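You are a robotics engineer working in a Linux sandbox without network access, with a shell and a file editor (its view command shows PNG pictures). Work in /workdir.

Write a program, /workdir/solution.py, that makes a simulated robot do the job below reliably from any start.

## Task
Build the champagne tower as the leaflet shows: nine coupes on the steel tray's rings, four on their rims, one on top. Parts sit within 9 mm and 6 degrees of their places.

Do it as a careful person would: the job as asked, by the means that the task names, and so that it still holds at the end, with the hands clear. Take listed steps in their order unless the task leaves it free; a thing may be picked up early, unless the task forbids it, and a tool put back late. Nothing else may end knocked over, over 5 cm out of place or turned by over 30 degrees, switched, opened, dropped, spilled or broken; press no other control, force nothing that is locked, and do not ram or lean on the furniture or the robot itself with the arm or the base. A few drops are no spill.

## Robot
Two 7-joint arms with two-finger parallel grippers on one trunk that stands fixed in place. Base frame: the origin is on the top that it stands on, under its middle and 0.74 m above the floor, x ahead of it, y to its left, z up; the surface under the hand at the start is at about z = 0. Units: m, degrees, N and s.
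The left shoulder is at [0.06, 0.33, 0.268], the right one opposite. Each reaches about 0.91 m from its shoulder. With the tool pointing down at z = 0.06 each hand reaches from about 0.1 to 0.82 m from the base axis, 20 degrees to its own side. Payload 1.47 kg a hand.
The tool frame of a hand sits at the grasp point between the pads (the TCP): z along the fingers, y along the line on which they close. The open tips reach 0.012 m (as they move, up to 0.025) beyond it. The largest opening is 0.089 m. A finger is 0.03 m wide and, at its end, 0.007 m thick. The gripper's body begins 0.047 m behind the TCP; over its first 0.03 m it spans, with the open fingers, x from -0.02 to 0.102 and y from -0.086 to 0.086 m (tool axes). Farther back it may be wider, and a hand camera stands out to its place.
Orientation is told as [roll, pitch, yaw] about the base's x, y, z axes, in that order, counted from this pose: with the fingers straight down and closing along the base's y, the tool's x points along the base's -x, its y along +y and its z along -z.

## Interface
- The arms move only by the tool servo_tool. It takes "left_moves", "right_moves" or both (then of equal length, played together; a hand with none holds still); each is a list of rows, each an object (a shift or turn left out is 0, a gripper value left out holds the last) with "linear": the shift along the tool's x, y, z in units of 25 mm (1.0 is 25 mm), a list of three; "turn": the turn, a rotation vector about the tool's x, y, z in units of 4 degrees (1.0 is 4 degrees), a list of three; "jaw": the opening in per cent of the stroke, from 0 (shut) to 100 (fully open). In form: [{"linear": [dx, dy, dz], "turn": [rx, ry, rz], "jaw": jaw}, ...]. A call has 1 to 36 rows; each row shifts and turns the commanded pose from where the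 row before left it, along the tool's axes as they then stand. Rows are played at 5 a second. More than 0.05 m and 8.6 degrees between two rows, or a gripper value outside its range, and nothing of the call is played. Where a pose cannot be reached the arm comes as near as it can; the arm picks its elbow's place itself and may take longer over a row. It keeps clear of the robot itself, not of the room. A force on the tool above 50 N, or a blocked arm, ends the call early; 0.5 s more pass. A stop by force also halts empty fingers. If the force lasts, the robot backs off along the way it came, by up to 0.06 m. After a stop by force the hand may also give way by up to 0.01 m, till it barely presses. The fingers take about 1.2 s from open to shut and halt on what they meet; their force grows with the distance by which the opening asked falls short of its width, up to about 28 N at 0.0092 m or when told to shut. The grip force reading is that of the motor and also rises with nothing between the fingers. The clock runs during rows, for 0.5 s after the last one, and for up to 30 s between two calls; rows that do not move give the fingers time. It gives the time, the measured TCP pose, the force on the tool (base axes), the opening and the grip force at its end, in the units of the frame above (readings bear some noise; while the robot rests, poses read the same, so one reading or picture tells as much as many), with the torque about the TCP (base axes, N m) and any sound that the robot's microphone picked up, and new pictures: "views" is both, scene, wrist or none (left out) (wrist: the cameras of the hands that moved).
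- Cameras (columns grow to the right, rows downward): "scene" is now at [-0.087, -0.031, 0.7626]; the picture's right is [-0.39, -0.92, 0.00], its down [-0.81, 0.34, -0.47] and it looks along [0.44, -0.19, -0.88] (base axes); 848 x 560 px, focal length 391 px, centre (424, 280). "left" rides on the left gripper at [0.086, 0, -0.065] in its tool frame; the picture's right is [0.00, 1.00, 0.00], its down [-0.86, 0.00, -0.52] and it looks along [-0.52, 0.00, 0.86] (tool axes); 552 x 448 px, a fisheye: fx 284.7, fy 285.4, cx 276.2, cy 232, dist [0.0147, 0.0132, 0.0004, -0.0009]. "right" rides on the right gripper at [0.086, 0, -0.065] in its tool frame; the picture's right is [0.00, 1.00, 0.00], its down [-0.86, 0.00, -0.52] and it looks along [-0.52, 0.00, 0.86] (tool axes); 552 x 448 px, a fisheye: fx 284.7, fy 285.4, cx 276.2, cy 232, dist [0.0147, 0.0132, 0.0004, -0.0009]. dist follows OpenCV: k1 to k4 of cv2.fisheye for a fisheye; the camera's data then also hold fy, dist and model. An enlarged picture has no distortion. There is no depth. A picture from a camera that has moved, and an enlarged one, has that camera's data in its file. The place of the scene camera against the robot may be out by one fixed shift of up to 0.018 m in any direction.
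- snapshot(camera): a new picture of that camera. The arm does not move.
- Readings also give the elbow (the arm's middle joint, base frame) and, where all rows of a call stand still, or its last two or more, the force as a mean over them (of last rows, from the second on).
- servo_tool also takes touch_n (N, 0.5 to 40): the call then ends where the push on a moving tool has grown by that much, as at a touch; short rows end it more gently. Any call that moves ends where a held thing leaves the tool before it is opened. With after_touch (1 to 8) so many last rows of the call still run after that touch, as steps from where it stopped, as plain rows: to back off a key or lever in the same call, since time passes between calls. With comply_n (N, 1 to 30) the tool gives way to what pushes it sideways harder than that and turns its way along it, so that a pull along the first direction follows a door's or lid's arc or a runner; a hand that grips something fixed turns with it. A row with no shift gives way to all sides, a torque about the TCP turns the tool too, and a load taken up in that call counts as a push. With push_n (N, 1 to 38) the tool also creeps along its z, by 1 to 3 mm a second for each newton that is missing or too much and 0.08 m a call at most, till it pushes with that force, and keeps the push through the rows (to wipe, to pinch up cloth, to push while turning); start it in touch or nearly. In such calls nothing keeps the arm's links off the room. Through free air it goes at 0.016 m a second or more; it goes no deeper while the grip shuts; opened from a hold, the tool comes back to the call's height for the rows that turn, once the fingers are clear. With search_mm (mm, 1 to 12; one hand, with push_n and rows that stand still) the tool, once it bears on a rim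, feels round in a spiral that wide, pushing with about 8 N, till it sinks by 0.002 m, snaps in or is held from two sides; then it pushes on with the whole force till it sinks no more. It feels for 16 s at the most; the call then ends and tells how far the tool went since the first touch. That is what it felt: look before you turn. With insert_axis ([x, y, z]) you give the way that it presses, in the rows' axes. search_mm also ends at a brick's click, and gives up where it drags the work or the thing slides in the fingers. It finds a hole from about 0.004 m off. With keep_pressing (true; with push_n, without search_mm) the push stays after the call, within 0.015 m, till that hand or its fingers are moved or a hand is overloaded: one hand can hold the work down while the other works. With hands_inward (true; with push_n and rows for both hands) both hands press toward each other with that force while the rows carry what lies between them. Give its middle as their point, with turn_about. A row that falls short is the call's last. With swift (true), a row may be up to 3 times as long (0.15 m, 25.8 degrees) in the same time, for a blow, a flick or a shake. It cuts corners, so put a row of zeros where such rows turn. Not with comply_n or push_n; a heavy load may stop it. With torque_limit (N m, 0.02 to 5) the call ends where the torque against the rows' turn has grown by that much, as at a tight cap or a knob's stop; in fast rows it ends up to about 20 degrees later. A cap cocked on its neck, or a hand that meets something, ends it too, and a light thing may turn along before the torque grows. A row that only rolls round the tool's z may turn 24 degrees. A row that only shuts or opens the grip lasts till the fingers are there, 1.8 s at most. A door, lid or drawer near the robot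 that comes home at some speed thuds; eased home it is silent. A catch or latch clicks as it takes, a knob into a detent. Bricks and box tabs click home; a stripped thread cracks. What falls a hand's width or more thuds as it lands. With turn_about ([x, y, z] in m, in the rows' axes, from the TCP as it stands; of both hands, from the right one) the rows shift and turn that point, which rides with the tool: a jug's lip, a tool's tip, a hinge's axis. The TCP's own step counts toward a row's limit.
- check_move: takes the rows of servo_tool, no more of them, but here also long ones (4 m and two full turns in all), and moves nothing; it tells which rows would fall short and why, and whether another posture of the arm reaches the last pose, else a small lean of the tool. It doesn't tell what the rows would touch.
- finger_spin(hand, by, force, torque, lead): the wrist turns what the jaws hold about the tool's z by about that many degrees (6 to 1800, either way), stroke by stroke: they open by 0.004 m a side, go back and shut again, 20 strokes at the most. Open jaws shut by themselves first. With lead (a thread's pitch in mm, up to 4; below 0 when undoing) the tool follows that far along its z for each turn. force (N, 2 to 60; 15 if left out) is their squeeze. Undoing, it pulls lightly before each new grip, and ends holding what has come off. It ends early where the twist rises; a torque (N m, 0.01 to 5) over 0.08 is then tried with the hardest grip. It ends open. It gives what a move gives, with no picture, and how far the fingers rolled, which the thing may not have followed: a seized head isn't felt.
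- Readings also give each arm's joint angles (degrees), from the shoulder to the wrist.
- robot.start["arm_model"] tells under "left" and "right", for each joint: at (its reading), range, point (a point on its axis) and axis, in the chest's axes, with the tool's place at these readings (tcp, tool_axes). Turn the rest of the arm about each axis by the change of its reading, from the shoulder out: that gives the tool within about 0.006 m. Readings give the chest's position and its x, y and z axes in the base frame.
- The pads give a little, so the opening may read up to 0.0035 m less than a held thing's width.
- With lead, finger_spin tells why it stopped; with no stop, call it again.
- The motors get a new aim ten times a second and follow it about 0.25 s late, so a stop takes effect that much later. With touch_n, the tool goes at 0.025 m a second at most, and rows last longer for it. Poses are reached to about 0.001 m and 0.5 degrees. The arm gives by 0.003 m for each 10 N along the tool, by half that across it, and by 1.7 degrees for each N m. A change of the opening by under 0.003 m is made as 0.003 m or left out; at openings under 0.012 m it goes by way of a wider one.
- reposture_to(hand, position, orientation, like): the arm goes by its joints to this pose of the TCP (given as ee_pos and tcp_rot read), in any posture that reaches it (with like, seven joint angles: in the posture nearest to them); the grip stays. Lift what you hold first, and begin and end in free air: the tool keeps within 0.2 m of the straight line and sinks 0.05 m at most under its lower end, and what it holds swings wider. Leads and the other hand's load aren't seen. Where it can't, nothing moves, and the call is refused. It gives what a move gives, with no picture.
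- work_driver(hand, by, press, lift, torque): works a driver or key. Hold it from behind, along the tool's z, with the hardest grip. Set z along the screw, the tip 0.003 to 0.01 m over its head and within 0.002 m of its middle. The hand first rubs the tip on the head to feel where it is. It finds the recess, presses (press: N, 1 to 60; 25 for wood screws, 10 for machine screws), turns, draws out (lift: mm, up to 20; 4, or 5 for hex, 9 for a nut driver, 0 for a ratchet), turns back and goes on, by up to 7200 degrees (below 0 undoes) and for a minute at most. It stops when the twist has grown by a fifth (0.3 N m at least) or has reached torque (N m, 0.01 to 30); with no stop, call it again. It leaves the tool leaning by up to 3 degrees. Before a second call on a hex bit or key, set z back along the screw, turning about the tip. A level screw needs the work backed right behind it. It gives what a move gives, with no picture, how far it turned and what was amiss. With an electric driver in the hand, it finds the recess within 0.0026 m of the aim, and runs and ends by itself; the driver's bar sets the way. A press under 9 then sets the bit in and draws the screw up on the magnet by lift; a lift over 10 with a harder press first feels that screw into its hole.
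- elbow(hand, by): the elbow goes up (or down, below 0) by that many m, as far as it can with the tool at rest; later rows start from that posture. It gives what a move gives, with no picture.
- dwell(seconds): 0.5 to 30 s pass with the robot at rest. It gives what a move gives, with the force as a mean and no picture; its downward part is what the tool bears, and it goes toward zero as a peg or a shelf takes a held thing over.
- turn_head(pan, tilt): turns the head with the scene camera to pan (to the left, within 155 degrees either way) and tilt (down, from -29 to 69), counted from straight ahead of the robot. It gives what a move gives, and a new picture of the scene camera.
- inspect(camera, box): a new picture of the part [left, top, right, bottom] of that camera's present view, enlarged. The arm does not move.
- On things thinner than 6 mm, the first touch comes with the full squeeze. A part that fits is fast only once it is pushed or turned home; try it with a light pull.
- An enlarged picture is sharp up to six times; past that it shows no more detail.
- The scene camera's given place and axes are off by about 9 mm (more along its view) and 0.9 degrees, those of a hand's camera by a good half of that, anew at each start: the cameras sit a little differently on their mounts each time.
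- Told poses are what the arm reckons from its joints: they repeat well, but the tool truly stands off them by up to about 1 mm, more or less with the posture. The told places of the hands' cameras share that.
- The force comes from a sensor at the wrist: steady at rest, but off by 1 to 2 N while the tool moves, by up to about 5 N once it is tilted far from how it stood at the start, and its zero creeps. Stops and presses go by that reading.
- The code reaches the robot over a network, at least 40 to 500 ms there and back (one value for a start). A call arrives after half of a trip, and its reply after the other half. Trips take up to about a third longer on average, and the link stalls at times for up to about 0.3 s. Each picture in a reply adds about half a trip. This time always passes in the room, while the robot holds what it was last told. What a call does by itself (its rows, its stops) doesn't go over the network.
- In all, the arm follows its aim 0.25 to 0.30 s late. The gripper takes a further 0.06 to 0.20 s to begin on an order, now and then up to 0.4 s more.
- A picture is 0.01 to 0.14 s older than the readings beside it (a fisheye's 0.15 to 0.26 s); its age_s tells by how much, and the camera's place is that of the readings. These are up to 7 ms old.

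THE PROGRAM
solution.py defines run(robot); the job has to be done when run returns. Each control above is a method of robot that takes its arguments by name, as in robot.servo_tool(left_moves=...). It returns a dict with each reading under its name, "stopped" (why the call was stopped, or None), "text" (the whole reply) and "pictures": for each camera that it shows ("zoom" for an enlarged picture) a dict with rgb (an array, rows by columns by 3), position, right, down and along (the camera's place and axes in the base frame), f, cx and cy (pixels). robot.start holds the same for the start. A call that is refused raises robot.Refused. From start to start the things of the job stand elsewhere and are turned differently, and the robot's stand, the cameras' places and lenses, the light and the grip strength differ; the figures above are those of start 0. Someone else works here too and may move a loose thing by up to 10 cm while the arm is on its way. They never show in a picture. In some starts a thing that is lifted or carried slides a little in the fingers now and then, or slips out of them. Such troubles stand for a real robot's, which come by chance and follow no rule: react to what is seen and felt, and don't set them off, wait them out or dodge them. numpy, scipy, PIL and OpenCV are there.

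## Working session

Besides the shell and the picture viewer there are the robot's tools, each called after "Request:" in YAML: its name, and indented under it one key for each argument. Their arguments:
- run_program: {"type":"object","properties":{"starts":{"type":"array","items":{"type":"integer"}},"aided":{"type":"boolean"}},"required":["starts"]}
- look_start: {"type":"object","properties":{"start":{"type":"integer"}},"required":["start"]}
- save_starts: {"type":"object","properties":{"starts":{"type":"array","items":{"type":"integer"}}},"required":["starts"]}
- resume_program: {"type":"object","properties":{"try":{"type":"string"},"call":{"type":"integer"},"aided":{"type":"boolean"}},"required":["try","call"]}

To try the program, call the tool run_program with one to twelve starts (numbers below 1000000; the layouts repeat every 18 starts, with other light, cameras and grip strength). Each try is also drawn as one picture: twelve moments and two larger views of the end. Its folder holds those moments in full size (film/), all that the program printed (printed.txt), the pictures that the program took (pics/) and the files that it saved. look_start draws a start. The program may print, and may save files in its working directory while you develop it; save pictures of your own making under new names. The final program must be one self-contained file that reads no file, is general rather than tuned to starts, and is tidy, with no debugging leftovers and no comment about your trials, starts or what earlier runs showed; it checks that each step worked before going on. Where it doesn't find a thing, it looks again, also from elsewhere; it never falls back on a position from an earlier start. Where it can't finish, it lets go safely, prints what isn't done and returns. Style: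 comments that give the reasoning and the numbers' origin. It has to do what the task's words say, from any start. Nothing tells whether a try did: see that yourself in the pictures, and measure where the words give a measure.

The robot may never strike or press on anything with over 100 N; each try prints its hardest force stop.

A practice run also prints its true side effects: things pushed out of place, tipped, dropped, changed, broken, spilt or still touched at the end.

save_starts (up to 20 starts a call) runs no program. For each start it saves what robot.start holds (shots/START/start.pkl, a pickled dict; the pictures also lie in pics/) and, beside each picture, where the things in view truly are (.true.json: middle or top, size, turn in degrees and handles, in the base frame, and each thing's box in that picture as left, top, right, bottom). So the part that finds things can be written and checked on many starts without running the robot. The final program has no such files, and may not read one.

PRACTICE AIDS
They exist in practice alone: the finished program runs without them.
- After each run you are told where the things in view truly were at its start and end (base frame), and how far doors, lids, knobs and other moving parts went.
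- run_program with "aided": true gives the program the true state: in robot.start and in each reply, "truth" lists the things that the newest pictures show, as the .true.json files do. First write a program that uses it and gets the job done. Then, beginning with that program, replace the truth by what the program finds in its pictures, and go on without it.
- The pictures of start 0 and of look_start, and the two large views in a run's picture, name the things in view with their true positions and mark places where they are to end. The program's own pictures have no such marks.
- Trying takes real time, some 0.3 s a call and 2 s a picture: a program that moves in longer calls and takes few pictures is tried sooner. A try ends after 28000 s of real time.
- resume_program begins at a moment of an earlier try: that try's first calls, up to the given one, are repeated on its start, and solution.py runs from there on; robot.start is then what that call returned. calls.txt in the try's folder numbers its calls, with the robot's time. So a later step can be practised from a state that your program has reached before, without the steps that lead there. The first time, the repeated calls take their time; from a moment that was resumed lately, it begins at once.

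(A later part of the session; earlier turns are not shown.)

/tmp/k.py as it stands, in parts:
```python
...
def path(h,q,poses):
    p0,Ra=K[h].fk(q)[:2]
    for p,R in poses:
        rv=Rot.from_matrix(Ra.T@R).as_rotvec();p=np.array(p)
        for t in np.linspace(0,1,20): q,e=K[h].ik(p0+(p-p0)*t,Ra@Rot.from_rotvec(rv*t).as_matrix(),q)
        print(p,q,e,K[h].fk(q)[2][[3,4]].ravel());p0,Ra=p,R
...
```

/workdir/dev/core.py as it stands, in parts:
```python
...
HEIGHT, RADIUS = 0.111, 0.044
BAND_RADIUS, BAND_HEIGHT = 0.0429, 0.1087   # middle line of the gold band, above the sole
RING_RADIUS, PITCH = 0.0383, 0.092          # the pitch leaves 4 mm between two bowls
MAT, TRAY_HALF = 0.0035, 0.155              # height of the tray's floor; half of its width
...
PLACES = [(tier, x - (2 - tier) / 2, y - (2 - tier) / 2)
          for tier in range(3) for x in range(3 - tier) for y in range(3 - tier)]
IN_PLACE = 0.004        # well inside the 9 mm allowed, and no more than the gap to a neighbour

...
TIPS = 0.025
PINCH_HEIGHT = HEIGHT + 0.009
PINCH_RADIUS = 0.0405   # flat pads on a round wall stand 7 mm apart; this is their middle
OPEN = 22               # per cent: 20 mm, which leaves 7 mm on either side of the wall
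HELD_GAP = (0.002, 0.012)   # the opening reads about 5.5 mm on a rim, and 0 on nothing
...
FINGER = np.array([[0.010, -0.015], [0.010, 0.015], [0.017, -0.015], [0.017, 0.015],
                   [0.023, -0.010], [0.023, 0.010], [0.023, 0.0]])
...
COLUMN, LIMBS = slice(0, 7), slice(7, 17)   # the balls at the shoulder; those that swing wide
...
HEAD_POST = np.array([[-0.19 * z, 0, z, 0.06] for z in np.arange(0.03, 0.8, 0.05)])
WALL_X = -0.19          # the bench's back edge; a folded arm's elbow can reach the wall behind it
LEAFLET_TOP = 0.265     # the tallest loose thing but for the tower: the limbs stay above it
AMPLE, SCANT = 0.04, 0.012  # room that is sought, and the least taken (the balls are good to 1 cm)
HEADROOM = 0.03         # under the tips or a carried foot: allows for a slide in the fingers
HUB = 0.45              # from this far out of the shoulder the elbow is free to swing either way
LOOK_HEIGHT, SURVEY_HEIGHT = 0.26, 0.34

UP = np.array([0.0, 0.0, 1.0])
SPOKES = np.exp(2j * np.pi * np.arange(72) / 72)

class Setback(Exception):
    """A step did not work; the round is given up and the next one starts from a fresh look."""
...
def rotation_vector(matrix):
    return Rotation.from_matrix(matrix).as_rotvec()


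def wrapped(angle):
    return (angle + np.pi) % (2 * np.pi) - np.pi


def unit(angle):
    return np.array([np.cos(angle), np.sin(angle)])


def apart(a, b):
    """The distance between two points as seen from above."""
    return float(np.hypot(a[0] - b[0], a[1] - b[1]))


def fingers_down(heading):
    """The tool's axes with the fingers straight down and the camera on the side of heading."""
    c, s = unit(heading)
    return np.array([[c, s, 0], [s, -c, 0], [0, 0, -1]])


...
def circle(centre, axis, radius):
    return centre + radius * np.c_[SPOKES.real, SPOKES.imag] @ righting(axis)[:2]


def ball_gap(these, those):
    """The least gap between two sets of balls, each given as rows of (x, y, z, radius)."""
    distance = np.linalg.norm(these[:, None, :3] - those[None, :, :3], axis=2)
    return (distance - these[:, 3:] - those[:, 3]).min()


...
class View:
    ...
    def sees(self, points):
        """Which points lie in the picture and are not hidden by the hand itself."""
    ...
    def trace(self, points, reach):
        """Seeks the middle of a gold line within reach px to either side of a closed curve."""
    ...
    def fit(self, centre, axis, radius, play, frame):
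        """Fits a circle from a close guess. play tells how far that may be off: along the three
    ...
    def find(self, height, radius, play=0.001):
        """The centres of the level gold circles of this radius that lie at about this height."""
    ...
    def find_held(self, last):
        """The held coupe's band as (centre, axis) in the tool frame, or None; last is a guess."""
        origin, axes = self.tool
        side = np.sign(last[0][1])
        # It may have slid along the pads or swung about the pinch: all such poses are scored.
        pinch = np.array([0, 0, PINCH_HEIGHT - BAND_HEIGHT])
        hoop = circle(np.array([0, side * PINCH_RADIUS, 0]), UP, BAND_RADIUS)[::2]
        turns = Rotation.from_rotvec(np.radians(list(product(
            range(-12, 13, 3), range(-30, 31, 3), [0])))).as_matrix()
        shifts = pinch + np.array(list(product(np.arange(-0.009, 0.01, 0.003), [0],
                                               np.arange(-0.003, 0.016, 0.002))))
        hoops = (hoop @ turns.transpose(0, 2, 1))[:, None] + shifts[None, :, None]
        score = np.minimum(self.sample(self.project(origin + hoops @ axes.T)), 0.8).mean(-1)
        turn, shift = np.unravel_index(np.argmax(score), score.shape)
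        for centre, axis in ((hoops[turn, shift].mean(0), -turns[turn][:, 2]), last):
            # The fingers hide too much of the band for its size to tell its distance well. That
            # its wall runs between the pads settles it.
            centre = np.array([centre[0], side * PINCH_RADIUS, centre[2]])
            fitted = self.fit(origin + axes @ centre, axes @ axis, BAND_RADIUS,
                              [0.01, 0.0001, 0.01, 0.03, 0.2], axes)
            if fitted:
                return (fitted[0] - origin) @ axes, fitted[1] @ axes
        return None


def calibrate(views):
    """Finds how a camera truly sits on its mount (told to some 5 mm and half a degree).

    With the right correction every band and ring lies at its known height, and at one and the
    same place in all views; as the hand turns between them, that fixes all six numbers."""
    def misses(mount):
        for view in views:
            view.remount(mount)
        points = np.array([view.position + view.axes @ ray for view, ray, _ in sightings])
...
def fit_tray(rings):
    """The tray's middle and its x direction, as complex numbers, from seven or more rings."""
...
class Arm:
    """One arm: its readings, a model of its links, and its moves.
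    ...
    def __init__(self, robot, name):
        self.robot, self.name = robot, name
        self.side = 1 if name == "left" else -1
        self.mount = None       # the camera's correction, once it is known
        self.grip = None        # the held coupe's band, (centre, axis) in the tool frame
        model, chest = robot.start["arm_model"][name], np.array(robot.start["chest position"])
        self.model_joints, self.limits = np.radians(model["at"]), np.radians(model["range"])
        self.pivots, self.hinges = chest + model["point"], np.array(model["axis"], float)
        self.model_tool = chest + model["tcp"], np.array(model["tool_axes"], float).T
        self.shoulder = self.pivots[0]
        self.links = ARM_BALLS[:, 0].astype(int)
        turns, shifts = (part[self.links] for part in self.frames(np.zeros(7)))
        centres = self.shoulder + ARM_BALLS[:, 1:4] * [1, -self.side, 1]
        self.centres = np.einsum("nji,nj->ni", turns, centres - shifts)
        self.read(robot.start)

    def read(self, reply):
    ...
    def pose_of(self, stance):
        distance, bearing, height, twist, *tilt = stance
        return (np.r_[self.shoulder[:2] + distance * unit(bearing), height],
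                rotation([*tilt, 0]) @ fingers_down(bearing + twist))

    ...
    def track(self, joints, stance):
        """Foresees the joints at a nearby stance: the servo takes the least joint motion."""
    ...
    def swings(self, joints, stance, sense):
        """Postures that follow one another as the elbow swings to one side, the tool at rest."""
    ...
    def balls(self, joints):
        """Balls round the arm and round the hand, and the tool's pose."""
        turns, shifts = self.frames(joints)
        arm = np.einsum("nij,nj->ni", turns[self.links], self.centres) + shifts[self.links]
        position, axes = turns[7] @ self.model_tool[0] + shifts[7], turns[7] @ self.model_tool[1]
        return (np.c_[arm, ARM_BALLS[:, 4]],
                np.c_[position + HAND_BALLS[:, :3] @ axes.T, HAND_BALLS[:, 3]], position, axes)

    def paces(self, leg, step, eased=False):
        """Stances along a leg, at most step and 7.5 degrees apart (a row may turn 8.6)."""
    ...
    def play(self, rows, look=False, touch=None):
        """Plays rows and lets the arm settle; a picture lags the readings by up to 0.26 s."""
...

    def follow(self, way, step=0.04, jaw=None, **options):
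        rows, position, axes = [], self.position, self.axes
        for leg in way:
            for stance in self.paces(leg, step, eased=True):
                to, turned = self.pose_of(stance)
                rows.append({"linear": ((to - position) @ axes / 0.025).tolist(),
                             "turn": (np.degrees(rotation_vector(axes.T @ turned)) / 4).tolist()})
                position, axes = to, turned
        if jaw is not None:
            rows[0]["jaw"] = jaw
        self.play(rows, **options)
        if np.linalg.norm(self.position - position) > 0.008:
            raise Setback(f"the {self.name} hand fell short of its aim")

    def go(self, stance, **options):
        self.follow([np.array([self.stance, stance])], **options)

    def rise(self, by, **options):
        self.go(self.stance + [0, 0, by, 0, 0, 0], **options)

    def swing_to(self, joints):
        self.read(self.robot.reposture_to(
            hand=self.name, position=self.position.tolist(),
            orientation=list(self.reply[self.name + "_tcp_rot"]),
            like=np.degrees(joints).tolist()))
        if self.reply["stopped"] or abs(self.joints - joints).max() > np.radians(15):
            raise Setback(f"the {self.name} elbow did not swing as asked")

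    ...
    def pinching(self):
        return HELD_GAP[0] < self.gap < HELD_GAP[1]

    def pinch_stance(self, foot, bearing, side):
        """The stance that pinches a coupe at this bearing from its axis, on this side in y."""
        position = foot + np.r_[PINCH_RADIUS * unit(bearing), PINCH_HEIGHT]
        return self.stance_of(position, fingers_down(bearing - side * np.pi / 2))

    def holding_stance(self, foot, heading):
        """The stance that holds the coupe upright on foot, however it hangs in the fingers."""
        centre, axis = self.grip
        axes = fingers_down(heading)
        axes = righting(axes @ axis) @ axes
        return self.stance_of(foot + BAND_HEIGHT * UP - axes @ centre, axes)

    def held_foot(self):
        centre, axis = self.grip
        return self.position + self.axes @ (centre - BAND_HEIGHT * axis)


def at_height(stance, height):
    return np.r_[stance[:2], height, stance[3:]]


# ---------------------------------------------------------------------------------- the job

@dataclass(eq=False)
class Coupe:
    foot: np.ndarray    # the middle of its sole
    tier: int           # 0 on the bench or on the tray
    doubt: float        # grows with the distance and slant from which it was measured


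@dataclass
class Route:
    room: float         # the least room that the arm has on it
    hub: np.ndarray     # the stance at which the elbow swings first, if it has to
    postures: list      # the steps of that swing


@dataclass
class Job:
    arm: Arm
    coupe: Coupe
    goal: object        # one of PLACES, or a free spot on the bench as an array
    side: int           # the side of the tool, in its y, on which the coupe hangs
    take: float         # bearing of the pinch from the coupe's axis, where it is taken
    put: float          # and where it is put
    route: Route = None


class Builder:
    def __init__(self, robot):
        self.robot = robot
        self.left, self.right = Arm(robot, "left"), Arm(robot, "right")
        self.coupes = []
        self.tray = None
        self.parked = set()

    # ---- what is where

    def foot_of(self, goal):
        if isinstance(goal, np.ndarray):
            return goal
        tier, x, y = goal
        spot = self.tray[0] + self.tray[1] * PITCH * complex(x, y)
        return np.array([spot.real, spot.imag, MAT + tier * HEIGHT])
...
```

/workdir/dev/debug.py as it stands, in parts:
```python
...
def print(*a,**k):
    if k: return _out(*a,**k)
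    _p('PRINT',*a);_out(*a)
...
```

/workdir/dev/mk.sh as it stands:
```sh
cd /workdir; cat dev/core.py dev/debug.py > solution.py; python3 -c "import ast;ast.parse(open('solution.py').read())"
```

```bash
cd /workdir && python3 - <<'E'
s=open('dev/core.py').read()

def rep(a,b):
    global s
    assert s.count(a)==1,(s.count(a),a)
    s=s.replace(a,b)

rep("IN_PLACE = 0.004        # well inside the 9 mm allowed, and no more than the gap to a neighbour",
    "IN_PLACE = 0.006        # the 9 mm allowed, less 3 mm for the error of a sighting")
rep("LEAFLET_TOP = 0.265     # the tallest loose thing but for the tower: the limbs stay above it\n",
    "# The leaflet is the tallest loose thing but for the tower. The limbs stay above its top everywhere,\n"
    "# and the hand does in the corner where it stands, behind and to the right of the right shoulder.\n"
    "LEAFLET_CORNER = np.array([0.09, -0.4, 0.265])\n")
a=s.index("        for centre, axis in ((hoops[turn, shift].mean(0)");b=s.index("def calibrate(views):")
s=s[:a]+'''        for guess in ((hoops[turn, shift].mean(0), -turns[turn][:, 2]), last):
            grip = refine(*guess, 0.03)
            # A sideways lean under 2 degrees is the fit's own: the wall lies flat on the pad.
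            if grip and abs(grip[1][1]) < 0.035:
                return refine(grip[0], grip[1] * [1, 0, 1] / np.hypot(*grip[1][::2]), 0.003) or grip
            if grip:
                return grip
        return None


'''+s[b:]
rep('''        origin, axes = self.tool
        side = np.sign(last[0][1])
''','''        def refine(centre, axis, lean):
            # The fingers hide too much of the band for its size to tell its distance well. That
            # its wall runs between the pads settles it.
            centre = origin + axes @ [centre[0], side * PINCH_RADIUS, centre[2]]
            fitted = self.fit(centre, axes @ axis, BAND_RADIUS, [0.01, 0.0005, 0.01, lean, 0.2], axes)
            return fitted and ((fitted[0] - origin) @ axes, fitted[1] @ axes)

        origin, axes = self.tool
        side = np.sign(last[0][1])
''')

# ---- Arm
a=s.index("    def follow(self, way, step=0.04, jaw=None");b=s.index("    def go(self, stance")
s=s[:a]+'''    def follow(self, way, step=0.04, jaw=None, **options):
        """Goes along a way; with jaw, the fingers first move to that opening and settle."""
        rows = [] if jaw is None else [{"jaw": jaw}, {}]
        position, axes = self.position, self.axes
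        for leg in way:
            for stance in self.paces(leg, step, eased=True):
                to, turned = self.pose_of(stance)
                rows.append({"linear": ((to - position) @ axes / 0.025).tolist(),
                             "turn": (np.degrees(rotation_vector(axes.T @ turned)) / 4).tolist()})
                position, axes = to, turned
        self.play(rows, **options)
        if np.linalg.norm(self.position - position) > 0.008:
            raise Setback(f"the {self.name} hand fell short of its aim")

'''+s[b:]
rep('''        self.grip = None        # the held coupe's band, (centre, axis) in the tool frame
''','''        self.grip = None        # the held coupe's band, (centre, axis) in the tool frame
        self.parked = False
''')
rep('''        return HELD_GAP[0] < self.gap < HELD_GAP[1]
''','''        return self.grip is not None and HELD_GAP[0] < self.gap < HELD_GAP[1]
''')
rep('''    def holding_stance(self, foot, heading):
        """The stance that holds the coupe upright on foot, however it hangs in the fingers."""
        centre, axis = self.grip
        axes = fingers_down(heading)
''','''    def holding_stance(self, foot, bearing):
        """Likewise for the held coupe: it is to be upright, however it hangs in the fingers."""
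        centre, axis = self.grip
        axes = fingers_down(bearing - np.sign(centre[1]) * np.pi / 2)
''')
rep('''def at_height(stance, height):
    return np.r_[stance[:2], height, stance[3:]]
''','''def at_height(stance, height):
    return np.r_[stance[:2], height, stance[3:]]


def levelled(stance, height):
    return np.r_[stance[:2], height, stance[3], 0, 0]
''')

a=s.index("@dataclass\nclass Job:")
s=s[:a]+'''@dataclass
class Job:
    arm: Arm
    coupe: Coupe
    goal: object        # one of PLACES, or a bare spot on the bench as an array
    side: int           # the side of the tool, in its y, on which the coupe hangs
    take: float         # bearing of the pinch from the coupe's axis, where it is taken
    put: float          # and where it is put
    route: Route


class Builder:
    def __init__(self, robot):
        self.setbacks = (Setback, robot.Refused)
        self.left, self.right = Arm(robot, "left"), Arm(robot, "right")
        self.coupes = []    # all that are known, but for one in a hand
        self.tray = None
        self.failed = []    # the jobs that met a setback

    # ---- what is where

    def foot_of(self, goal):
        if isinstance(goal, np.ndarray):
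            return goal
        tier, x, y = goal
        spot = self.tray[0] + self.tray[1] * PITCH * complex(x, y)
        return np.array([spot.real, spot.imag, MAT + tier * HEIGHT])

    def off_tray(self, point):
        """How far a point lies outside the tray's edge; below 0 over the tray."""
        if self.tray is None:
            return np.inf
        local = (complex(*point[:2]) - self.tray[0]) / self.tray[1]
        return max(abs(local.real), abs(local.imag)) - TRAY_HALF

    def covered(self, coupe):
        return any(other.tier > coupe.tier and apart(other.foot, coupe.foot) < 2 * RADIUS
                   for other in self.coupes)

    def crowds(self, coupe, place):
        return coupe.tier == place[0] and apart(coupe.foot, self.foot_of(place)) < 2 * RADIUS

    def settled(self):
        """The coupes that can stay, by their places: near enough, and in no open place's way."""
        near = {place: coupe for place in PLACES for coupe in self.coupes
                if self.tray and coupe.tier == place[0]
                and apart(coupe.foot, self.foot_of(place)) < IN_PLACE}
        return {place: coupe for place, coupe in near.items()
                if not any(self.crowds(coupe, other) for other in PLACES if other not in near)}

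    def open_places(self):
        settled = self.settled()
        return [place for place in PLACES if place not in settled]

    def forget(self, coupes):
        self.coupes = [coupe for coupe in self.coupes if coupe not in coupes]

    def sight(self, view, tier):
        """The feet of the coupes of one tier that a view shows."""
        feet = []
        for band in view.find(MAT / 2 + tier * HEIGHT + BAND_HEIGHT, BAND_RADIUS):
            on_tray = self.off_tray(band) < 0
            if on_tray or tier == 0:
                # Its direction is better known than its distance, which its height then gives.
                ray = band - view.position
                drop = on_tray * MAT + tier * HEIGHT + BAND_HEIGHT - view.position[2]
                feet.append(view.position + ray * drop / ray[2] - BAND_HEIGHT * UP)
        return feet

    def notice(self, view):
        """Brings the list of coupes up to date from an empty hand's view; returns those seen."""
        seen = []
        for tier in range(min(3, 2 + max([coupe.tier for coupe in self.coupes], default=-1))):
            seen += [self.record(foot, tier, view) for foot in self.sight(view, tier)]
        self.forget([c for c in self.coupes if c not in seen and self.gone(c, view)])
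        return seen

    def record(self, foot, tier, view):
        ray = foot + BAND_HEIGHT * UP - view.position
        doubt = ray @ ray / -ray[2]
        # Two coupes can't stand closer than a bowl's width: any such entry is this one.
        known = sorted((coupe for coupe in self.coupes if coupe.tier == tier
                        and apart(coupe.foot, foot) < 2 * RADIUS - 0.008),
                       key=lambda coupe: apart(coupe.foot, foot))
        self.forget(known[1:])
        if not known:
            self.coupes.append(Coupe(foot, tier, doubt))
            return self.coupes[-1]
        # Sightings with a doubt under 0.3 are good to 1.5 mm; the poorest are good to 4 mm.
        if doubt < max(known[0].doubt, 0.3) or apart(known[0].foot, foot) > 0.008:
            known[0].foot, known[0].doubt = foot, doubt
        return known[0]

    def gone(self, coupe, view):
        """Whether a view shows a coupe's place plainly, through no other glass, and no band."""
        centre = coupe.foot + BAND_HEIGHT * UP
        sight_line = np.linspace(centre, view.position, 12)
        for other in self.coupes:
            passing = np.linalg.norm(sight_line - other.foot - BAND_HEIGHT * UP, axis=1).min()
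            if other.tier > coupe.tier and passing < 2 * RADIUS:
                return False
        band = circle(centre, UP, BAND_RADIUS)
        plain = view.sees(band).sum()
        return (plain > 50 and not self.covered(coupe)
                and apart(centre, view.position) < view.position[2] - centre[2]
                and view.trace(band, 3)[0].sum() < 0.6 * plain)

    def look(self, arm):
        view = arm.view()
        self.recheck_tray(view.find(MAT, RING_RADIUS))
        return self.notice(view)

    def recheck_tray(self, rings):
        """Takes up the tray's new place if it has been moved."""
        tray = fit_tray(rings)
        if tray and self.tray:
            if abs(tray[0] - self.tray[0]) + PITCH * abs(tray[1] - self.tray[1]) > IN_PLACE:
                self.tray = tray

    def survey(self, arm, further):
        """Looks over an arm's part of the bench, with the camera on three sides of the hand."""
        self.park(self.other(arm))
        # (distance, bearing, twist) in m and degrees; the left arm's part lies to its right.
        stops = ([(0.46, -20, 0), (0.42, -45, -80), (0.54, -62, 0), (0.42, -52, 80)]
                 if arm is self.left else
                 [(0.46, -62, 80), (0.48, -42, 0), (0.42, -42, -80), (0.38, -8, -80),
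                  (0.38, 5, 0), (0.38, 20, 80)])
        views = []
        for distance, bearing, twist in stops:
            stance = np.array([distance + further, np.radians(bearing), SURVEY_HEIGHT,
                               np.radians(twist), 0, 0])
            route = self.route(arm, stance)
            if route:
                self.travel(arm, stance, route, look=True)
                views.append(arm.view())
        if arm.mount is None:
            arm.mount = calibrate(views)
        if arm.mount is None:
            return
        if arm is self.right and self.tray is None:
            self.tray = fit_tray([ring for view in views for ring in view.find(MAT, RING_RADIUS)
                                  if apart(ring, view.position) < 0.25])
        for view in views:
            self.notice(view)

    # ---- finding a way

    def other(self, arm):
        return self.right if arm is self.left else self.left

    def crossing(self, arm, start, end, hang=TIPS):
        """The way between two stances, over all coupes; hang is what hangs below the TCP."""
        leg = np.linspace(start, end, 40)
        spots = arm.shoulder[:2] + leg[:, :1] * unit(leg[:, 1]).T
        tops = np.full(len(leg), MAT + HEIGHT)      # one may have been put anywhere on the bench
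        for coupe in self.coupes:
            # The hand with its camera reaches 0.12 m out from the TCP.
            near = np.linalg.norm(spots - coupe.foot[:2], axis=1) < RADIUS + 0.125
            tops[near] = np.maximum(tops[near], coupe.foot[2] + HEIGHT)
        ramps = tops - np.linalg.norm(spots[:, None] - spots, axis=2)   # climb at 45 degrees
        leg[:, 2] = np.maximum(leg[:, 2], ramps.max(1) + HEADROOM + hang)
        return [np.array([start, leg[0]]), leg]

    def overlook(self, arm, pinch):
        """The stance above a pinch from which the coupe and its neighbours are in view."""
        above = levelled(pinch, pinch[2] - PINCH_HEIGHT + LOOK_HEIGHT)
        return self.crossing(arm, above, above)[-1][-1]

    def delivery(self, arm, start, end, side):
        """The ways, for a rehearsal, that carry a coupe to a stance and leave it there."""
        carry = self.crossing(arm, start, end, PINCH_HEIGHT)
        return [([*carry, np.array([carry[-1][-1], end])], side),
                ([np.array([end, self.overlook(arm, end)])], 0)]

    def obstacles(self, arm, but=None):
        """Balls round the rest of the robot, and the coupes' bowls as (x, y, top)."""
        other = self.other(arm)
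        bowls = [coupe.foot + HEIGHT * UP for coupe in self.coupes if coupe is not but]
        return (np.vstack([HEAD_POST, *other.balls(other.joints)[:2]]),
                np.array(bowls).reshape(-1, 3))

    def room(self, arm, joints, obstacles, side=0):
        """The least gap between an arm in this posture and all else; side: of a held coupe."""
        robot, bowls = obstacles
        links, hand, position, axes = arm.balls(joints)
        moving = np.vstack([links[LIMBS], hand])
        wide = np.linalg.norm(moving[:, None, :2] - bowls[:, :2], axis=2) - RADIUS
        high = moving[:, 2:3] - bowls[:, 2]
        to_bowls = np.hypot(np.maximum(wide, 0), np.maximum(high, 0)) - moving[:, 3:]
        to_leaflet = np.linalg.norm(np.maximum(hand[:, :3] - LEAFLET_CORNER, 0), axis=1) - hand[:, 3]
        if side:
            load = position + np.array([[0, side * PINCH_RADIUS, z] for z in (0.02, 0.1)]) @ axes.T
            hand = np.vstack([hand, np.c_[load, [RADIUS, RADIUS]]])
        # Joint stops count as well, 20 degrees as 4 cm. The elbow is straight at 23 degrees and
        # may fold nearly to its stop.
        slack = np.minimum(joints - arm.limits[:, 0], arm.limits[:, 1] - joints)
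        slack[3] = min(joints[3] - np.radians(40), 3 * slack[3])
        return min(to_bowls.min(initial=1), to_leaflet.min(), 0.115 * slack.min(),
                   (moving[:, 0] - moving[:, 3]).min() - WALL_X,
                   (links[LIMBS, 2] - links[LIMBS, 3]).min() - LEAFLET_CORNER[2],
                   ball_gap(np.vstack([links[LIMBS], hand]), robot), ball_gap(hand, links[COLUMN]))

    def rehearse(self, arm, joints, ways, obstacles, floor):
        """Follows (way, side) pairs in the model: the least room on them, and the last posture.
        It gives up where the room falls below floor."""
        least = AMPLE
        for way, side in ways:
            for stance in np.vstack([arm.paces(leg, 0.04) for leg in way]):
                joints = arm.track(joints, stance)
                least = min(least, self.room(arm, joints, obstacles, side))
                if least < floor:
                    return least, joints
        return least, joints

    def least_room(self, arm, obstacles):
        """The room that a move must keep; an arm that has less already may still get away."""
        return min(SCANT, self.room(arm, arm.joints, obstacles) - 0.004)

    def route(self, arm, to, then=(), but=None):
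        """How to get to a stance in a posture that also suits the ways that follow, or None.

        The servo picks the elbow's place with no regard for the room. If its choice would come
        too near anything, the hand first goes out to the hub and the elbow is swung there."""
        def ways(start):
            return [(self.crossing(arm, start, to), 0), *then]

        obstacles = self.obstacles(arm, but)
        least = self.least_room(arm, obstacles)
        room = self.rehearse(arm, arm.joints, ways(arm.stance), obstacles, least)[0]
        best, merit = (Route(None, []), room) if room >= least else (None, SCANT - 0.02)
        if merit >= AMPLE:
            return best
        hub = levelled(np.r_[max(arm.stance[0], HUB), arm.stance[1:]],
                       max(arm.stance[2], LOOK_HEIGHT))
        out = self.crossing(arm, arm.stance, hub)
        room, joints = self.rehearse(arm, arm.joints, [(out, 0)], obstacles, least - 0.006)
        if room < least - 0.006:    # stretching out is the way out of a tight spot
            return best
        hub = out[-1][-1]
        onward = ways(hub)
        for sense in (1, -1):
            postures = [joints, *arm.swings(joints, hub, sense)]
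            for steps, posture in enumerate(postures):
                price = 0.003 + 0.0005 * steps      # a swing has to be worth its while
                wanted = max(SCANT, merit + price)
                if wanted > AMPLE or self.room(arm, posture, obstacles) < least:
                    break
                room = self.rehearse(arm, posture, onward, obstacles, wanted)[0]
                if room >= wanted:
                    best, merit = Route(hub, postures[1:steps + 1]), room - price
        return best

    def travel(self, arm, to, route, **options):
        arm.parked = False
        if route.hub is not None:
            arm.follow(self.crossing(arm, arm.stance, route.hub))
            # In steps of 45 degrees or less the hand strays no more than a cm or two.
            for posture in route.postures[::-3][::-1]:
                arm.swing_to(posture)
        arm.follow(self.crossing(arm, arm.stance, to), **options)

    def park(self, arm):
        """Takes an arm out to its own side, clear of the other's work and above the leaflet."""
        if arm.parked:
            return
        bearing = np.radians(35 if arm is self.left else -70)
        stance = np.array([0.43, bearing, SURVEY_HEIGHT + 0.02, 0, 0, 0])
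        route = self.route(arm, stance)
        if route is None:
            raise Setback(f"the {arm.name} arm has no clear way to its side")
        self.travel(arm, stance, route)
        arm.parked = True

    # ---- choosing the next move

    def finger_room(self, foot, bearing, but):
        """The gap between the open outer finger and the nearest other bowl."""
        corners = (foot[:2] + (PINCH_RADIUS + FINGER[:, :1]) * unit(bearing)
                   + FINGER[:, 1:] * unit(bearing + np.pi / 2))
        return min((np.linalg.norm(corners - coupe.foot[:2], axis=1).min() - RADIUS
                    for coupe in self.coupes
                    if coupe is not but and coupe.foot[2] > foot[2] - HEIGHT / 2), default=1)

    def pinches(self, arm, foot, side, but=None):
        """The better bearings for a pinch on a coupe at foot, as (cost, bearing), best first."""
        rated = []
        for bearing in np.radians(np.arange(0, 360, 15)):
            room = self.finger_room(foot, bearing, but)
            distance, _, _, twist, *_ = arm.pinch_stance(foot, bearing, side)
            if room > 0.003 and 0.2 < distance < 0.69 and abs(twist) < np.radians(135):
                # Wanted: 2 cm beside the finger, an arm neither folded nor stretched, and a
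                # wrist near the middle of its range.
                rated.append((200 * max(0, 0.02 - room) + 25 * max(0, 0.33 - distance)
                              + 25 * max(0, distance - 0.52) + 0.3 * twist ** 2, bearing))
        best = []
        for cost, bearing in sorted(rated):
            if all(abs(wrapped(bearing - other)) > 0.6 for _, other in best):
                best.append((cost, bearing))
        return best[:3]

    def failures(self, arm, coupe, goal):
        """How often this very move has gone wrong."""
        return sum(job.arm is arm and apart(job.coupe.foot, coupe.foot) < 0.015
                   and apart(self.foot_of(job.goal), self.foot_of(goal)) < 0.015
                   for job in self.failed)

    def plan(self, arm, coupe, goal):
        """The best job that takes this coupe to this goal with this arm, or None."""
        foot = self.foot_of(goal)
        options = sorted((take_cost + put_cost, side, take, put) for side in (1, -1)
                         for take_cost, take in self.pinches(arm, coupe.foot, side, coupe)
                         for put_cost, put in self.pinches(arm, foot, side, coupe))[:8]
        skip = self.failures(arm, coupe, goal)     # a new try is made in a new way
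        for _, side, take, put in options[skip:] + options[:skip]:
            self.park(self.other(arm))
            start, end = arm.pinch_stance(coupe.foot, take, side), arm.pinch_stance(foot, put, side)
            above = self.overlook(arm, start)
            then = [([np.array([above, start])], 0), *self.delivery(arm, start, end, side)]
            route = self.route(arm, above, then, coupe)
            if route:
                return Job(arm, coupe, goal, side, take, put, route)
        return None

    def awkwardness(self, foot):
        """Above 0 where the right arm is cramped, stretched or has to pass the head's post."""
        distance = apart(foot, self.right.shoulder)
        return max(0.24 - distance, distance - 0.58, 0.18 - foot[0] if foot[1] > 0 else -1)

    def bare_spots(self, near, but=None):
        """Bare spots on the bench that suit the right arm, the nearest to a point first."""
        spots = [np.array([x, y, 0]) for x in np.arange(0.2, 0.47, 0.02)
                 for y in np.arange(-0.7, 0.2, 0.02)]
        return sorted((spot for spot in spots
                       if self.off_tray(spot) > 0.07 and self.awkwardness(spot) < -0.03
                       and all(apart(spot, other.foot) > 0.11
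                               for other in self.coupes if other is not but)),
                      key=lambda spot: apart(spot, near))

    def candidates(self):
        """(arm, coupe, goal) in the order in which they are worth trying."""
        wanting = self.open_places()
        # Tier by tier, as the leaflet goes. The row next to the right shoulder comes first,
        # while the finger still has free room on its far side.
        places = [place for place in wanting if place[0] == wanting[0][0]]
        settled = self.settled().values()
        loose = [c for c in self.coupes if c not in settled and not self.covered(c)]
        strays = [coupe for coupe in loose if self.off_tray(coupe.foot) < 0]
        benched = [coupe for coupe in loose if coupe not in strays]

        def free(coupe):
            return [place for place in places if not any(
                self.crowds(other, place) for other in self.coupes if other is not coupe)]

        for coupe in sorted(strays, key=lambda c: -c.tier):
            for place in sorted(free(coupe), key=lambda p: apart(self.foot_of(p), coupe.foot))[:2]:
                yield self.right, coupe, place
        # The right arm stands at the tray. What is awkward for it goes first, with the left arm,
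        # which just reaches the nearest rings.
        awkward = sorted((coupe for coupe in benched if self.left.mount is not None
                          and self.awkwardness(coupe.foot) > 0
                          and apart(coupe.foot, self.left.shoulder) < 0.68),
                         key=lambda c: -self.awkwardness(c.foot))
        for coupe in awkward:
            for place in free(coupe):
                if place[0] == 0 and apart(self.foot_of(place), self.left.shoulder) < 0.655:
                    yield self.left, coupe, place
        # Those next to the tray go early, before the tower is high enough to be in the hand's way.
        for coupe in sorted(benched, key=lambda c: self.off_tray(c.foot)):
            for place in free(coupe)[:2]:
                yield self.right, coupe, place
        # Failing all that, a coupe is first brought to where the right arm takes it with ease.
        for arm, coupes in ((self.left, awkward), (self.right, strays)):
            for coupe in coupes:
                for spot in self.bare_spots(coupe.foot, coupe)[:3]:
                    yield arm, coupe, spot

    def next_job(self):
        choices = sorted(self.candidates(), key=lambda choice: self.failures(*choice))
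        return next(filter(None, (self.plan(*choice) for choice in choices)), None)

    # ---- moving one coupe

    def pick(self, job):
        """Pinches the coupe and lifts it a little. It is looked at again on the way down."""
        arm, coupe = job.arm, job.coupe
        planned = coupe.foot
        pinch = arm.pinch_stance(coupe.foot, job.take, job.side)
        self.travel(arm, self.overlook(arm, pinch), job.route, look=True)
        for _ in range(4):
            if coupe not in self.look(arm) or apart(coupe.foot, planned) > 0.015:
                raise Setback("a coupe is no longer where it was seen")
            if self.finger_room(coupe.foot, job.take, coupe) < 0.002:
                raise Setback("another coupe is in the finger's way")
            if coupe in self.settled().values():
                raise Setback("a closer look shows the coupe in its place")
            pinch = arm.pinch_stance(coupe.foot, job.take, job.side)
            ready = at_height(pinch, pinch[2] + 0.03)   # the tips 14 mm above the rim
            if np.linalg.norm(arm.pose_of(ready)[0] - arm.position) < 0.003:
                break
            arm.go(ready, look=True)
        else:
            raise Setback("the hand does not come to stand over the rim")
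        arm.go(pinch, step=0.004, touch=TOUCH)
        self.forget([coupe])
        arm.grip = np.array([0, job.side * PINCH_RADIUS, PINCH_HEIGHT - BAND_HEIGHT]), -UP
        arm.rise(0.012, step=0.005, jaw=0, look=True)
        self.inspect_grip(arm)
        # It is carried over other glass only if the pads still have most of the upright wall.
        centre, axis = arm.grip
        slid = centre[2] - PINCH_HEIGHT + BAND_HEIGHT + centre[1] * axis[1] / axis[2]
        if slid > 0.006 or -axis[2] < np.cos(np.radians(8)):
            raise Setback("the coupe has slid in the fingers")

    def inspect_grip(self, arm):
        """Measures the held coupe afresh, notes the other coupes in view, and returns the view."""
        if not arm.pinching():
            raise Setback("no coupe is between the fingers")
        view = arm.view()
        arm.grip = view.find_held(arm.grip) or arm.grip     # the opening proves that it is there
        for tier in range(2):
            for foot in self.sight(view, tier):
                if np.linalg.norm(foot - arm.held_foot()) > RADIUS:
                    self.record(foot, tier, view)
        return view

    def drift(self, goal, view):
        """How far this view puts what is under a place off where it belongs on the tray.

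        The arm's reckoning is out by up to 1 mm, differently in each posture; aiming at the
        place as this view shows it takes that out."""
        if isinstance(goal, np.ndarray):
            return np.zeros(3)
        if goal[0] == 0:
            marks = view.find(MAT, RING_RADIUS)
            self.recheck_tray(marks)
        else:
            marks = self.sight(view, goal[0] - 1)
        feet = [self.foot_of(place) for place in PLACES if place[0] == max(goal[0] - 1, 0)]
        offsets = [(mark - foot) * [1, 1, 0] for mark in marks for foot in feet
                   if apart(mark, foot) < 0.004]
        return np.median(offsets, axis=0) if len(offsets) > 2 else np.zeros(3)

    def clear_of_neighbours(self, foot):
        """Shifts an aim by the little that keeps 3 mm between this bowl and the next ones."""
        aim = foot.copy()
        others = [c.foot for c in self.coupes if abs(c.foot[2] - foot[2]) < HEIGHT / 2]
        for _ in range(20):
            for other in others:
                away = aim[:2] - other[:2]
                distance = np.linalg.norm(away)
                aim[:2] += 0.2 * away / distance * max(0, 2 * RADIUS + 0.003 - distance)
        if apart(aim, foot) > 0.005 or any(apart(aim, o) < 2 * RADIUS - 0.001 for o in others):
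            raise Setback("another coupe stands in the way of this one's place")
        return aim

    def carry(self, arm, goal, bearing):
        """Brings the held coupe above its goal, and returns where its foot is to stand."""
        for _ in range(3):
            planned = self.foot_of(goal)
            end = arm.holding_stance(planned, bearing)
            arm.follow(self.crossing(arm, arm.stance, end, end[2] - planned[2]), look=True)
            drift = self.drift(goal, self.inspect_grip(arm))
            if apart(self.foot_of(goal), planned) < IN_PLACE:
                return self.foot_of(goal) + drift
        raise Setback("the tray does not stay in one place")

    def lower(self, arm, foot, bearing):
        """Lowers the held coupe till its support bears it."""
        def sink_to(height, **options):
            aim = self.clear_of_neighbours(foot)
            if self.finger_room(aim, bearing, None) < 0.001:
                raise Setback("another coupe is in the finger's way")
            end = arm.holding_stance(aim + height * UP, bearing)
            above = at_height(end, max(arm.stance[2], end[2]))
            arm.follow([np.array([arm.stance, above]), np.array([above, end])], touch=TOUCH,
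                       **options)

        # The foot passes the neighbours' rims with 13 mm to spare, the bowl with only 4 mm. So
        # the aim is taken anew 30 mm up, before the bowl gets between them.
        if arm.held_foot()[2] > foot[2] + 0.04:
            sink_to(0.03, step=0.005, look=True)
            self.inspect_grip(arm)
        hanging = arm.lift_force
        try:
            sink_to(0.0015, step=0.004)
        except Setback:
            if not arm.pinching() or arm.held_foot()[2] > foot[2] + 0.004:
                raise
        # The coupe weighs 1.5 N and the wrist reads to 0.3 N at rest. The arm gives 0.3 mm a
        # newton, so after a step of 0.8 mm the foot presses with under 3 N.
        while arm.lift_force < hanging + 1:
            if arm.held_foot()[2] < foot[2] - 0.012:
                raise Setback("nothing bears the coupe where it should stand")
            arm.play([{"linear": (-0.0008 * UP @ arm.axes / 0.025).tolist()}])
        if not arm.pinching():
            raise Setback("no coupe is between the fingers")

    def set_down(self, arm, goal, bearing):
        foot = self.carry(arm, goal, bearing)
        for tries_left in (2, 1, 0):
            try:
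                self.lower(arm, foot, bearing)
                break
            except Setback:
                if not tries_left or not arm.pinching():
                    raise
                arm.rise(0.015, step=0.005, look=True)
                self.inspect_grip(arm)
        standing = Coupe(np.r_[arm.held_foot()[:2], foot[2]], round(foot[2] / HEIGHT), np.inf)
        self.coupes.append(standing)
        if not any(standing in seen for seen in self.withdraw(arm)):
            self.forget([standing])
            raise Setback("the coupe is not seen standing where it was put")

    def withdraw(self, arm):
        """Opens the fingers, draws them straight up, and yields the coupes seen from there, with
        the camera on one side of the hand after another."""
        arm.grip = None
        above = self.overlook(arm, at_height(arm.stance, min(arm.stance[2], TOP_PINCH)))
        arm.go(above, jaw=OPEN, look=True)
        yield self.look(arm)
        for twist in sorted(np.radians([-100, -35, 35, 100]), key=lambda t: abs(t - above[3]))[1:3]:
            stance = np.r_[above[:3], twist, 0, 0]
            route = self.route(arm, stance)
            if route:
                self.travel(arm, stance, route, look=True)
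                yield self.look(arm)

    def put_back(self, job):
        """Sets the held coupe down where it came from, or else on a bare spot of the bench."""
        arm = job.arm
        obstacles = self.obstacles(arm)
        least = self.least_room(arm, obstacles)
        for spot in [job.coupe.foot, *self.bare_spots(arm.position)[:40:4]]:
            if any(apart(spot, c.foot) < 2 * RADIUS and c.foot[2] > spot[2] - HEIGHT / 2
                   for c in self.coupes):
                continue
            for _, bearing in self.pinches(arm, spot, job.side):
                end = arm.pinch_stance(spot, bearing, job.side)
                ways = self.delivery(arm, arm.stance, end, job.side)
                if self.rehearse(arm, arm.joints, ways, obstacles, least)[0] >= least:
                    self.set_down(arm, spot, bearing)
                    return
        raise Setback("there is nowhere to put the coupe down")

    def recover(self, job):
        """Frees the hand after a setback, and looks at what has become of the coupe."""
        if job.arm.pinching():
            self.put_back(job)
            return
        known = job.coupe in self.coupes
        for seen in self.withdraw(job.arm):
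            if len(self.coupes) >= len(PLACES) and (job.coupe in seen or job.coupe not in self.coupes):
                return
        if known and job.coupe not in seen:
            self.forget([job.coupe])

    # ---- the whole

    def build(self):
        for arm in (self.right, self.left):
            arm.go(at_height(arm.stance, SURVEY_HEIGHT + 0.02), jaw=OPEN)
        surveys = [0.0, 0.05, -0.03, 0.08, 0.02]    # each looks from another distance
        job = None
        for _ in range(5 * len(PLACES)):
            try:
                if job:
                    self.recover(job)
                    job = None
                if not self.open_places():
                    return
                job = self.next_job() if self.tray else None
                if job:
                    self.pick(job)
                    self.set_down(job.arm, job.goal, job.put)
                    job = None
                elif surveys:
                    further = surveys.pop(0)
                    self.survey(self.left, further)
                    self.survey(self.right, further)
                else:
                    return
            except self.setbacks as setback:
                print("Setback:", setback)
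                if job:
                    self.failed.append(job)

    def finish(self):
        """Clears the hands and reports."""
        for arm in (self.right, self.left):
            try:
                if arm.pinching():
                    self.let_down(arm)
                self.park(arm)
            except self.setbacks as setback:
                print("Setback:", setback)
        missing = self.open_places()
        print(f"Not done: no coupe at (tier, x, y) {missing}" if missing else "The tower stands.")

    def let_down(self, arm):
        """The last resort: lowers the held coupe till it meets something, and only then lets go."""
        try:
            arm.rise(-arm.held_foot()[2] - 0.005, step=0.004, touch=TOUCH)
        except Setback:
            pass
        next(self.withdraw(arm))


def run(robot):
    builder = Builder(robot)
    try:
        builder.build()
    except builder.setbacks as setback:
        print("Setback:", setback)
    builder.finish()
'''
rep('''    room: float         # the least room that the arm has on it
''','')
rep('''LOOK_HEIGHT, SURVEY_HEIGHT = 0.26, 0.34
''','''LOOK_HEIGHT, SURVEY_HEIGHT = 0.26, 0.34
TOP_PINCH = MAT + 2 * HEIGHT + PINCH_HEIGHT
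TOUCH = 3.5             # N: above the force sensor's error in motion, too little to harm a coupe
''')
open('dev/core.py','w').write(s)
E
python3 -c "import sys;sys.path.insert(0,'dev');import core"; python3 - <<'E'
import pickle
d=pickle.load(open('/workdir/shots/0/start.pkl','rb'))
print(d.keys());print({k:(v if k!='rgb' else v.shape) for k,v in d['pictures']['left'].items()})
E
grep -h "stopped in" runs/008_start3/dbg.txt | head -1; python3 - <<'E'
import pickle
for n,name,h,r,p in pickle.load(open('/workdir/runs/008_start3/rec.pkl','rb')):
    if n==24: print({k:v for k,v in r.items() if k!='truth'})
E
```

```text
dict_keys(['stopped', 'text', 't', 'left_ee_pos', 'left_tcp_rot', 'left_ft_force', 'left_wrist_torque', 'left_finger_gap', 'left_grasp_force', 'left_joint angles', 'left_elbow', 'right_ee_pos', 'right_tcp_rot', 'right_ft_force', 'right_wrist_torque', 'right_finger_gap', 'right_grasp_force', 'right_joint angles', 'right_elbow', 'chest position', 'chest axes', 'head pan, tilt', 'pictures', 'arm_model'])
{'position': array([ 0.3767, -0.0031,  0.3442]), 'right': array([-0.0013,  1.    ,  0.0012]), 'down': array([8.570e-01, 5.000e-04, 5.153e-01]), 'along': array([ 0.5153,  0.0017, -0.857 ]), 'f': 284.7, 'cx': 276.2, 'cy': 232.0, 'fy': 285.4, 'dist': array([ 0.0147,  0.0132,  0.0004, -0.0009]), 'model': 'fisheye', 'age_s': 0.192, 'rgb': (448, 552, 3)}
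#24 106.7 servo l n=11 [0.2535, -0.1721, 0.1234] [1.0, -1.1, 165.1] F [-0.5, 0.1, -0.2] gap 0.0067 [64, 20, 5, 110, 0, 50, 54]  left joints allow a turn about the tool's z of: [260.0, -130.0] stopped in row 9 (left hand): the force on the tool changed by as much as was asked; the commanded pose now lies on the row's line, as far along as the tool got
{'stopped': "stopped in row 9 (left hand): the force on the tool changed by as much as was asked; the commanded pose now lies on the row's line, as far along as the tool got", 'text': "t: 106.7\nleft_ee_pos: [0.2535, -0.1721, 0.1234]\nleft_tcp_rot: [1.0, -1.1, 165.1]\nleft_ft_force: [-0.5, 0.1, -0.2]\nleft_wrist_torque: [-0.05, -0.1, 0.01]\nleft_finger_gap: 0.0067\nleft_grasp_force: 27.9\nleft_joint angles: [63.9, 19.5, 5.0, 109.8, -0.3, 50.5, 53.9]\nleft_elbow: [0.1211, 0.1959, 0.5269]\nright_ee_pos: [0.2068, -0.7342, 0.3581]\nright_tcp_rot: [-0.4, 0.0, 109.8]\nright_ft_force: [0.6, -0.1, 0.7]\nright_wrist_torque: [0.0, 0.08, 0.0]\nright_finger_gap: 0.0197\nright_grasp_force: 0.0\nright_joint angles: [-43.0, -10.2, -24.5, 105.5, -3.8, 83.8, 3.5]\nright_elbow: [0.0419, -0.3428, 0.5649]\nleft joints allow a turn about the tool's z of: [260.0, -130.0]\nchest position: [0.0, 0.0, 0.2679]\nchest axes: [[1.0, 0.0, 0.0], [0.0, 1.0, 0.0], [0.0, 0.0, 1.0]]\nhead pan, tilt: [-21.9, 62.4]\nstopped in row 9 (left hand): the force on the tool changed by as much as was asked; the commanded pose now lies on the row's line, as far along as the tool got", 't': 106.7, 'left_ee_pos': [0.2535, -0.1721, 0.1234], 'left_tcp_rot': [1.0, -1.1, 165.1], 'left_ft_force': [-0.5, 0.1, -0.2], 'left_wrist_torque': [-0.05, -0.1, 0.01], 'left_finger_gap': 0.0067, 'left_grasp_force': 27.9, 'left_joint angles': [63.9, 19.5, 5.0, 109.8, -0.3, 50.5, 53.9], 'left_elbow':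 [0.1211, 0.1959, 0.5269], 'right_ee_pos': [0.2068, -0.7342, 0.3581], 'right_tcp_rot': [-0.4, 0.0, 109.8], 'right_ft_force': [0.6, -0.1, 0.7], 'right_wrist_torque': [0.0, 0.08, 0.0], 'right_finger_gap': 0.0197, 'right_grasp_force': 0.0, 'right_joint angles': [-43.0, -10.2, -24.5, 105.5, -3.8, 83.8, 3.5], 'right_elbow': [0.0419, -0.3428, 0.5649], "left joints allow a turn about the tool's z of": [260.0, -130.0], 'chest position': [0.0, 0.0, 0.2679], 'chest axes': [[1.0, 0.0, 0.0], [0.0, 1.0, 0.0], [0.0, 0.0, 1.0]], 'head pan, tilt': [-21.9, 62.4], 'stopped in row 9 (left hand)': "the force on the tool changed by as much as was asked; the commanded pose now lies on the row's line, as far along as the tool got"}
```

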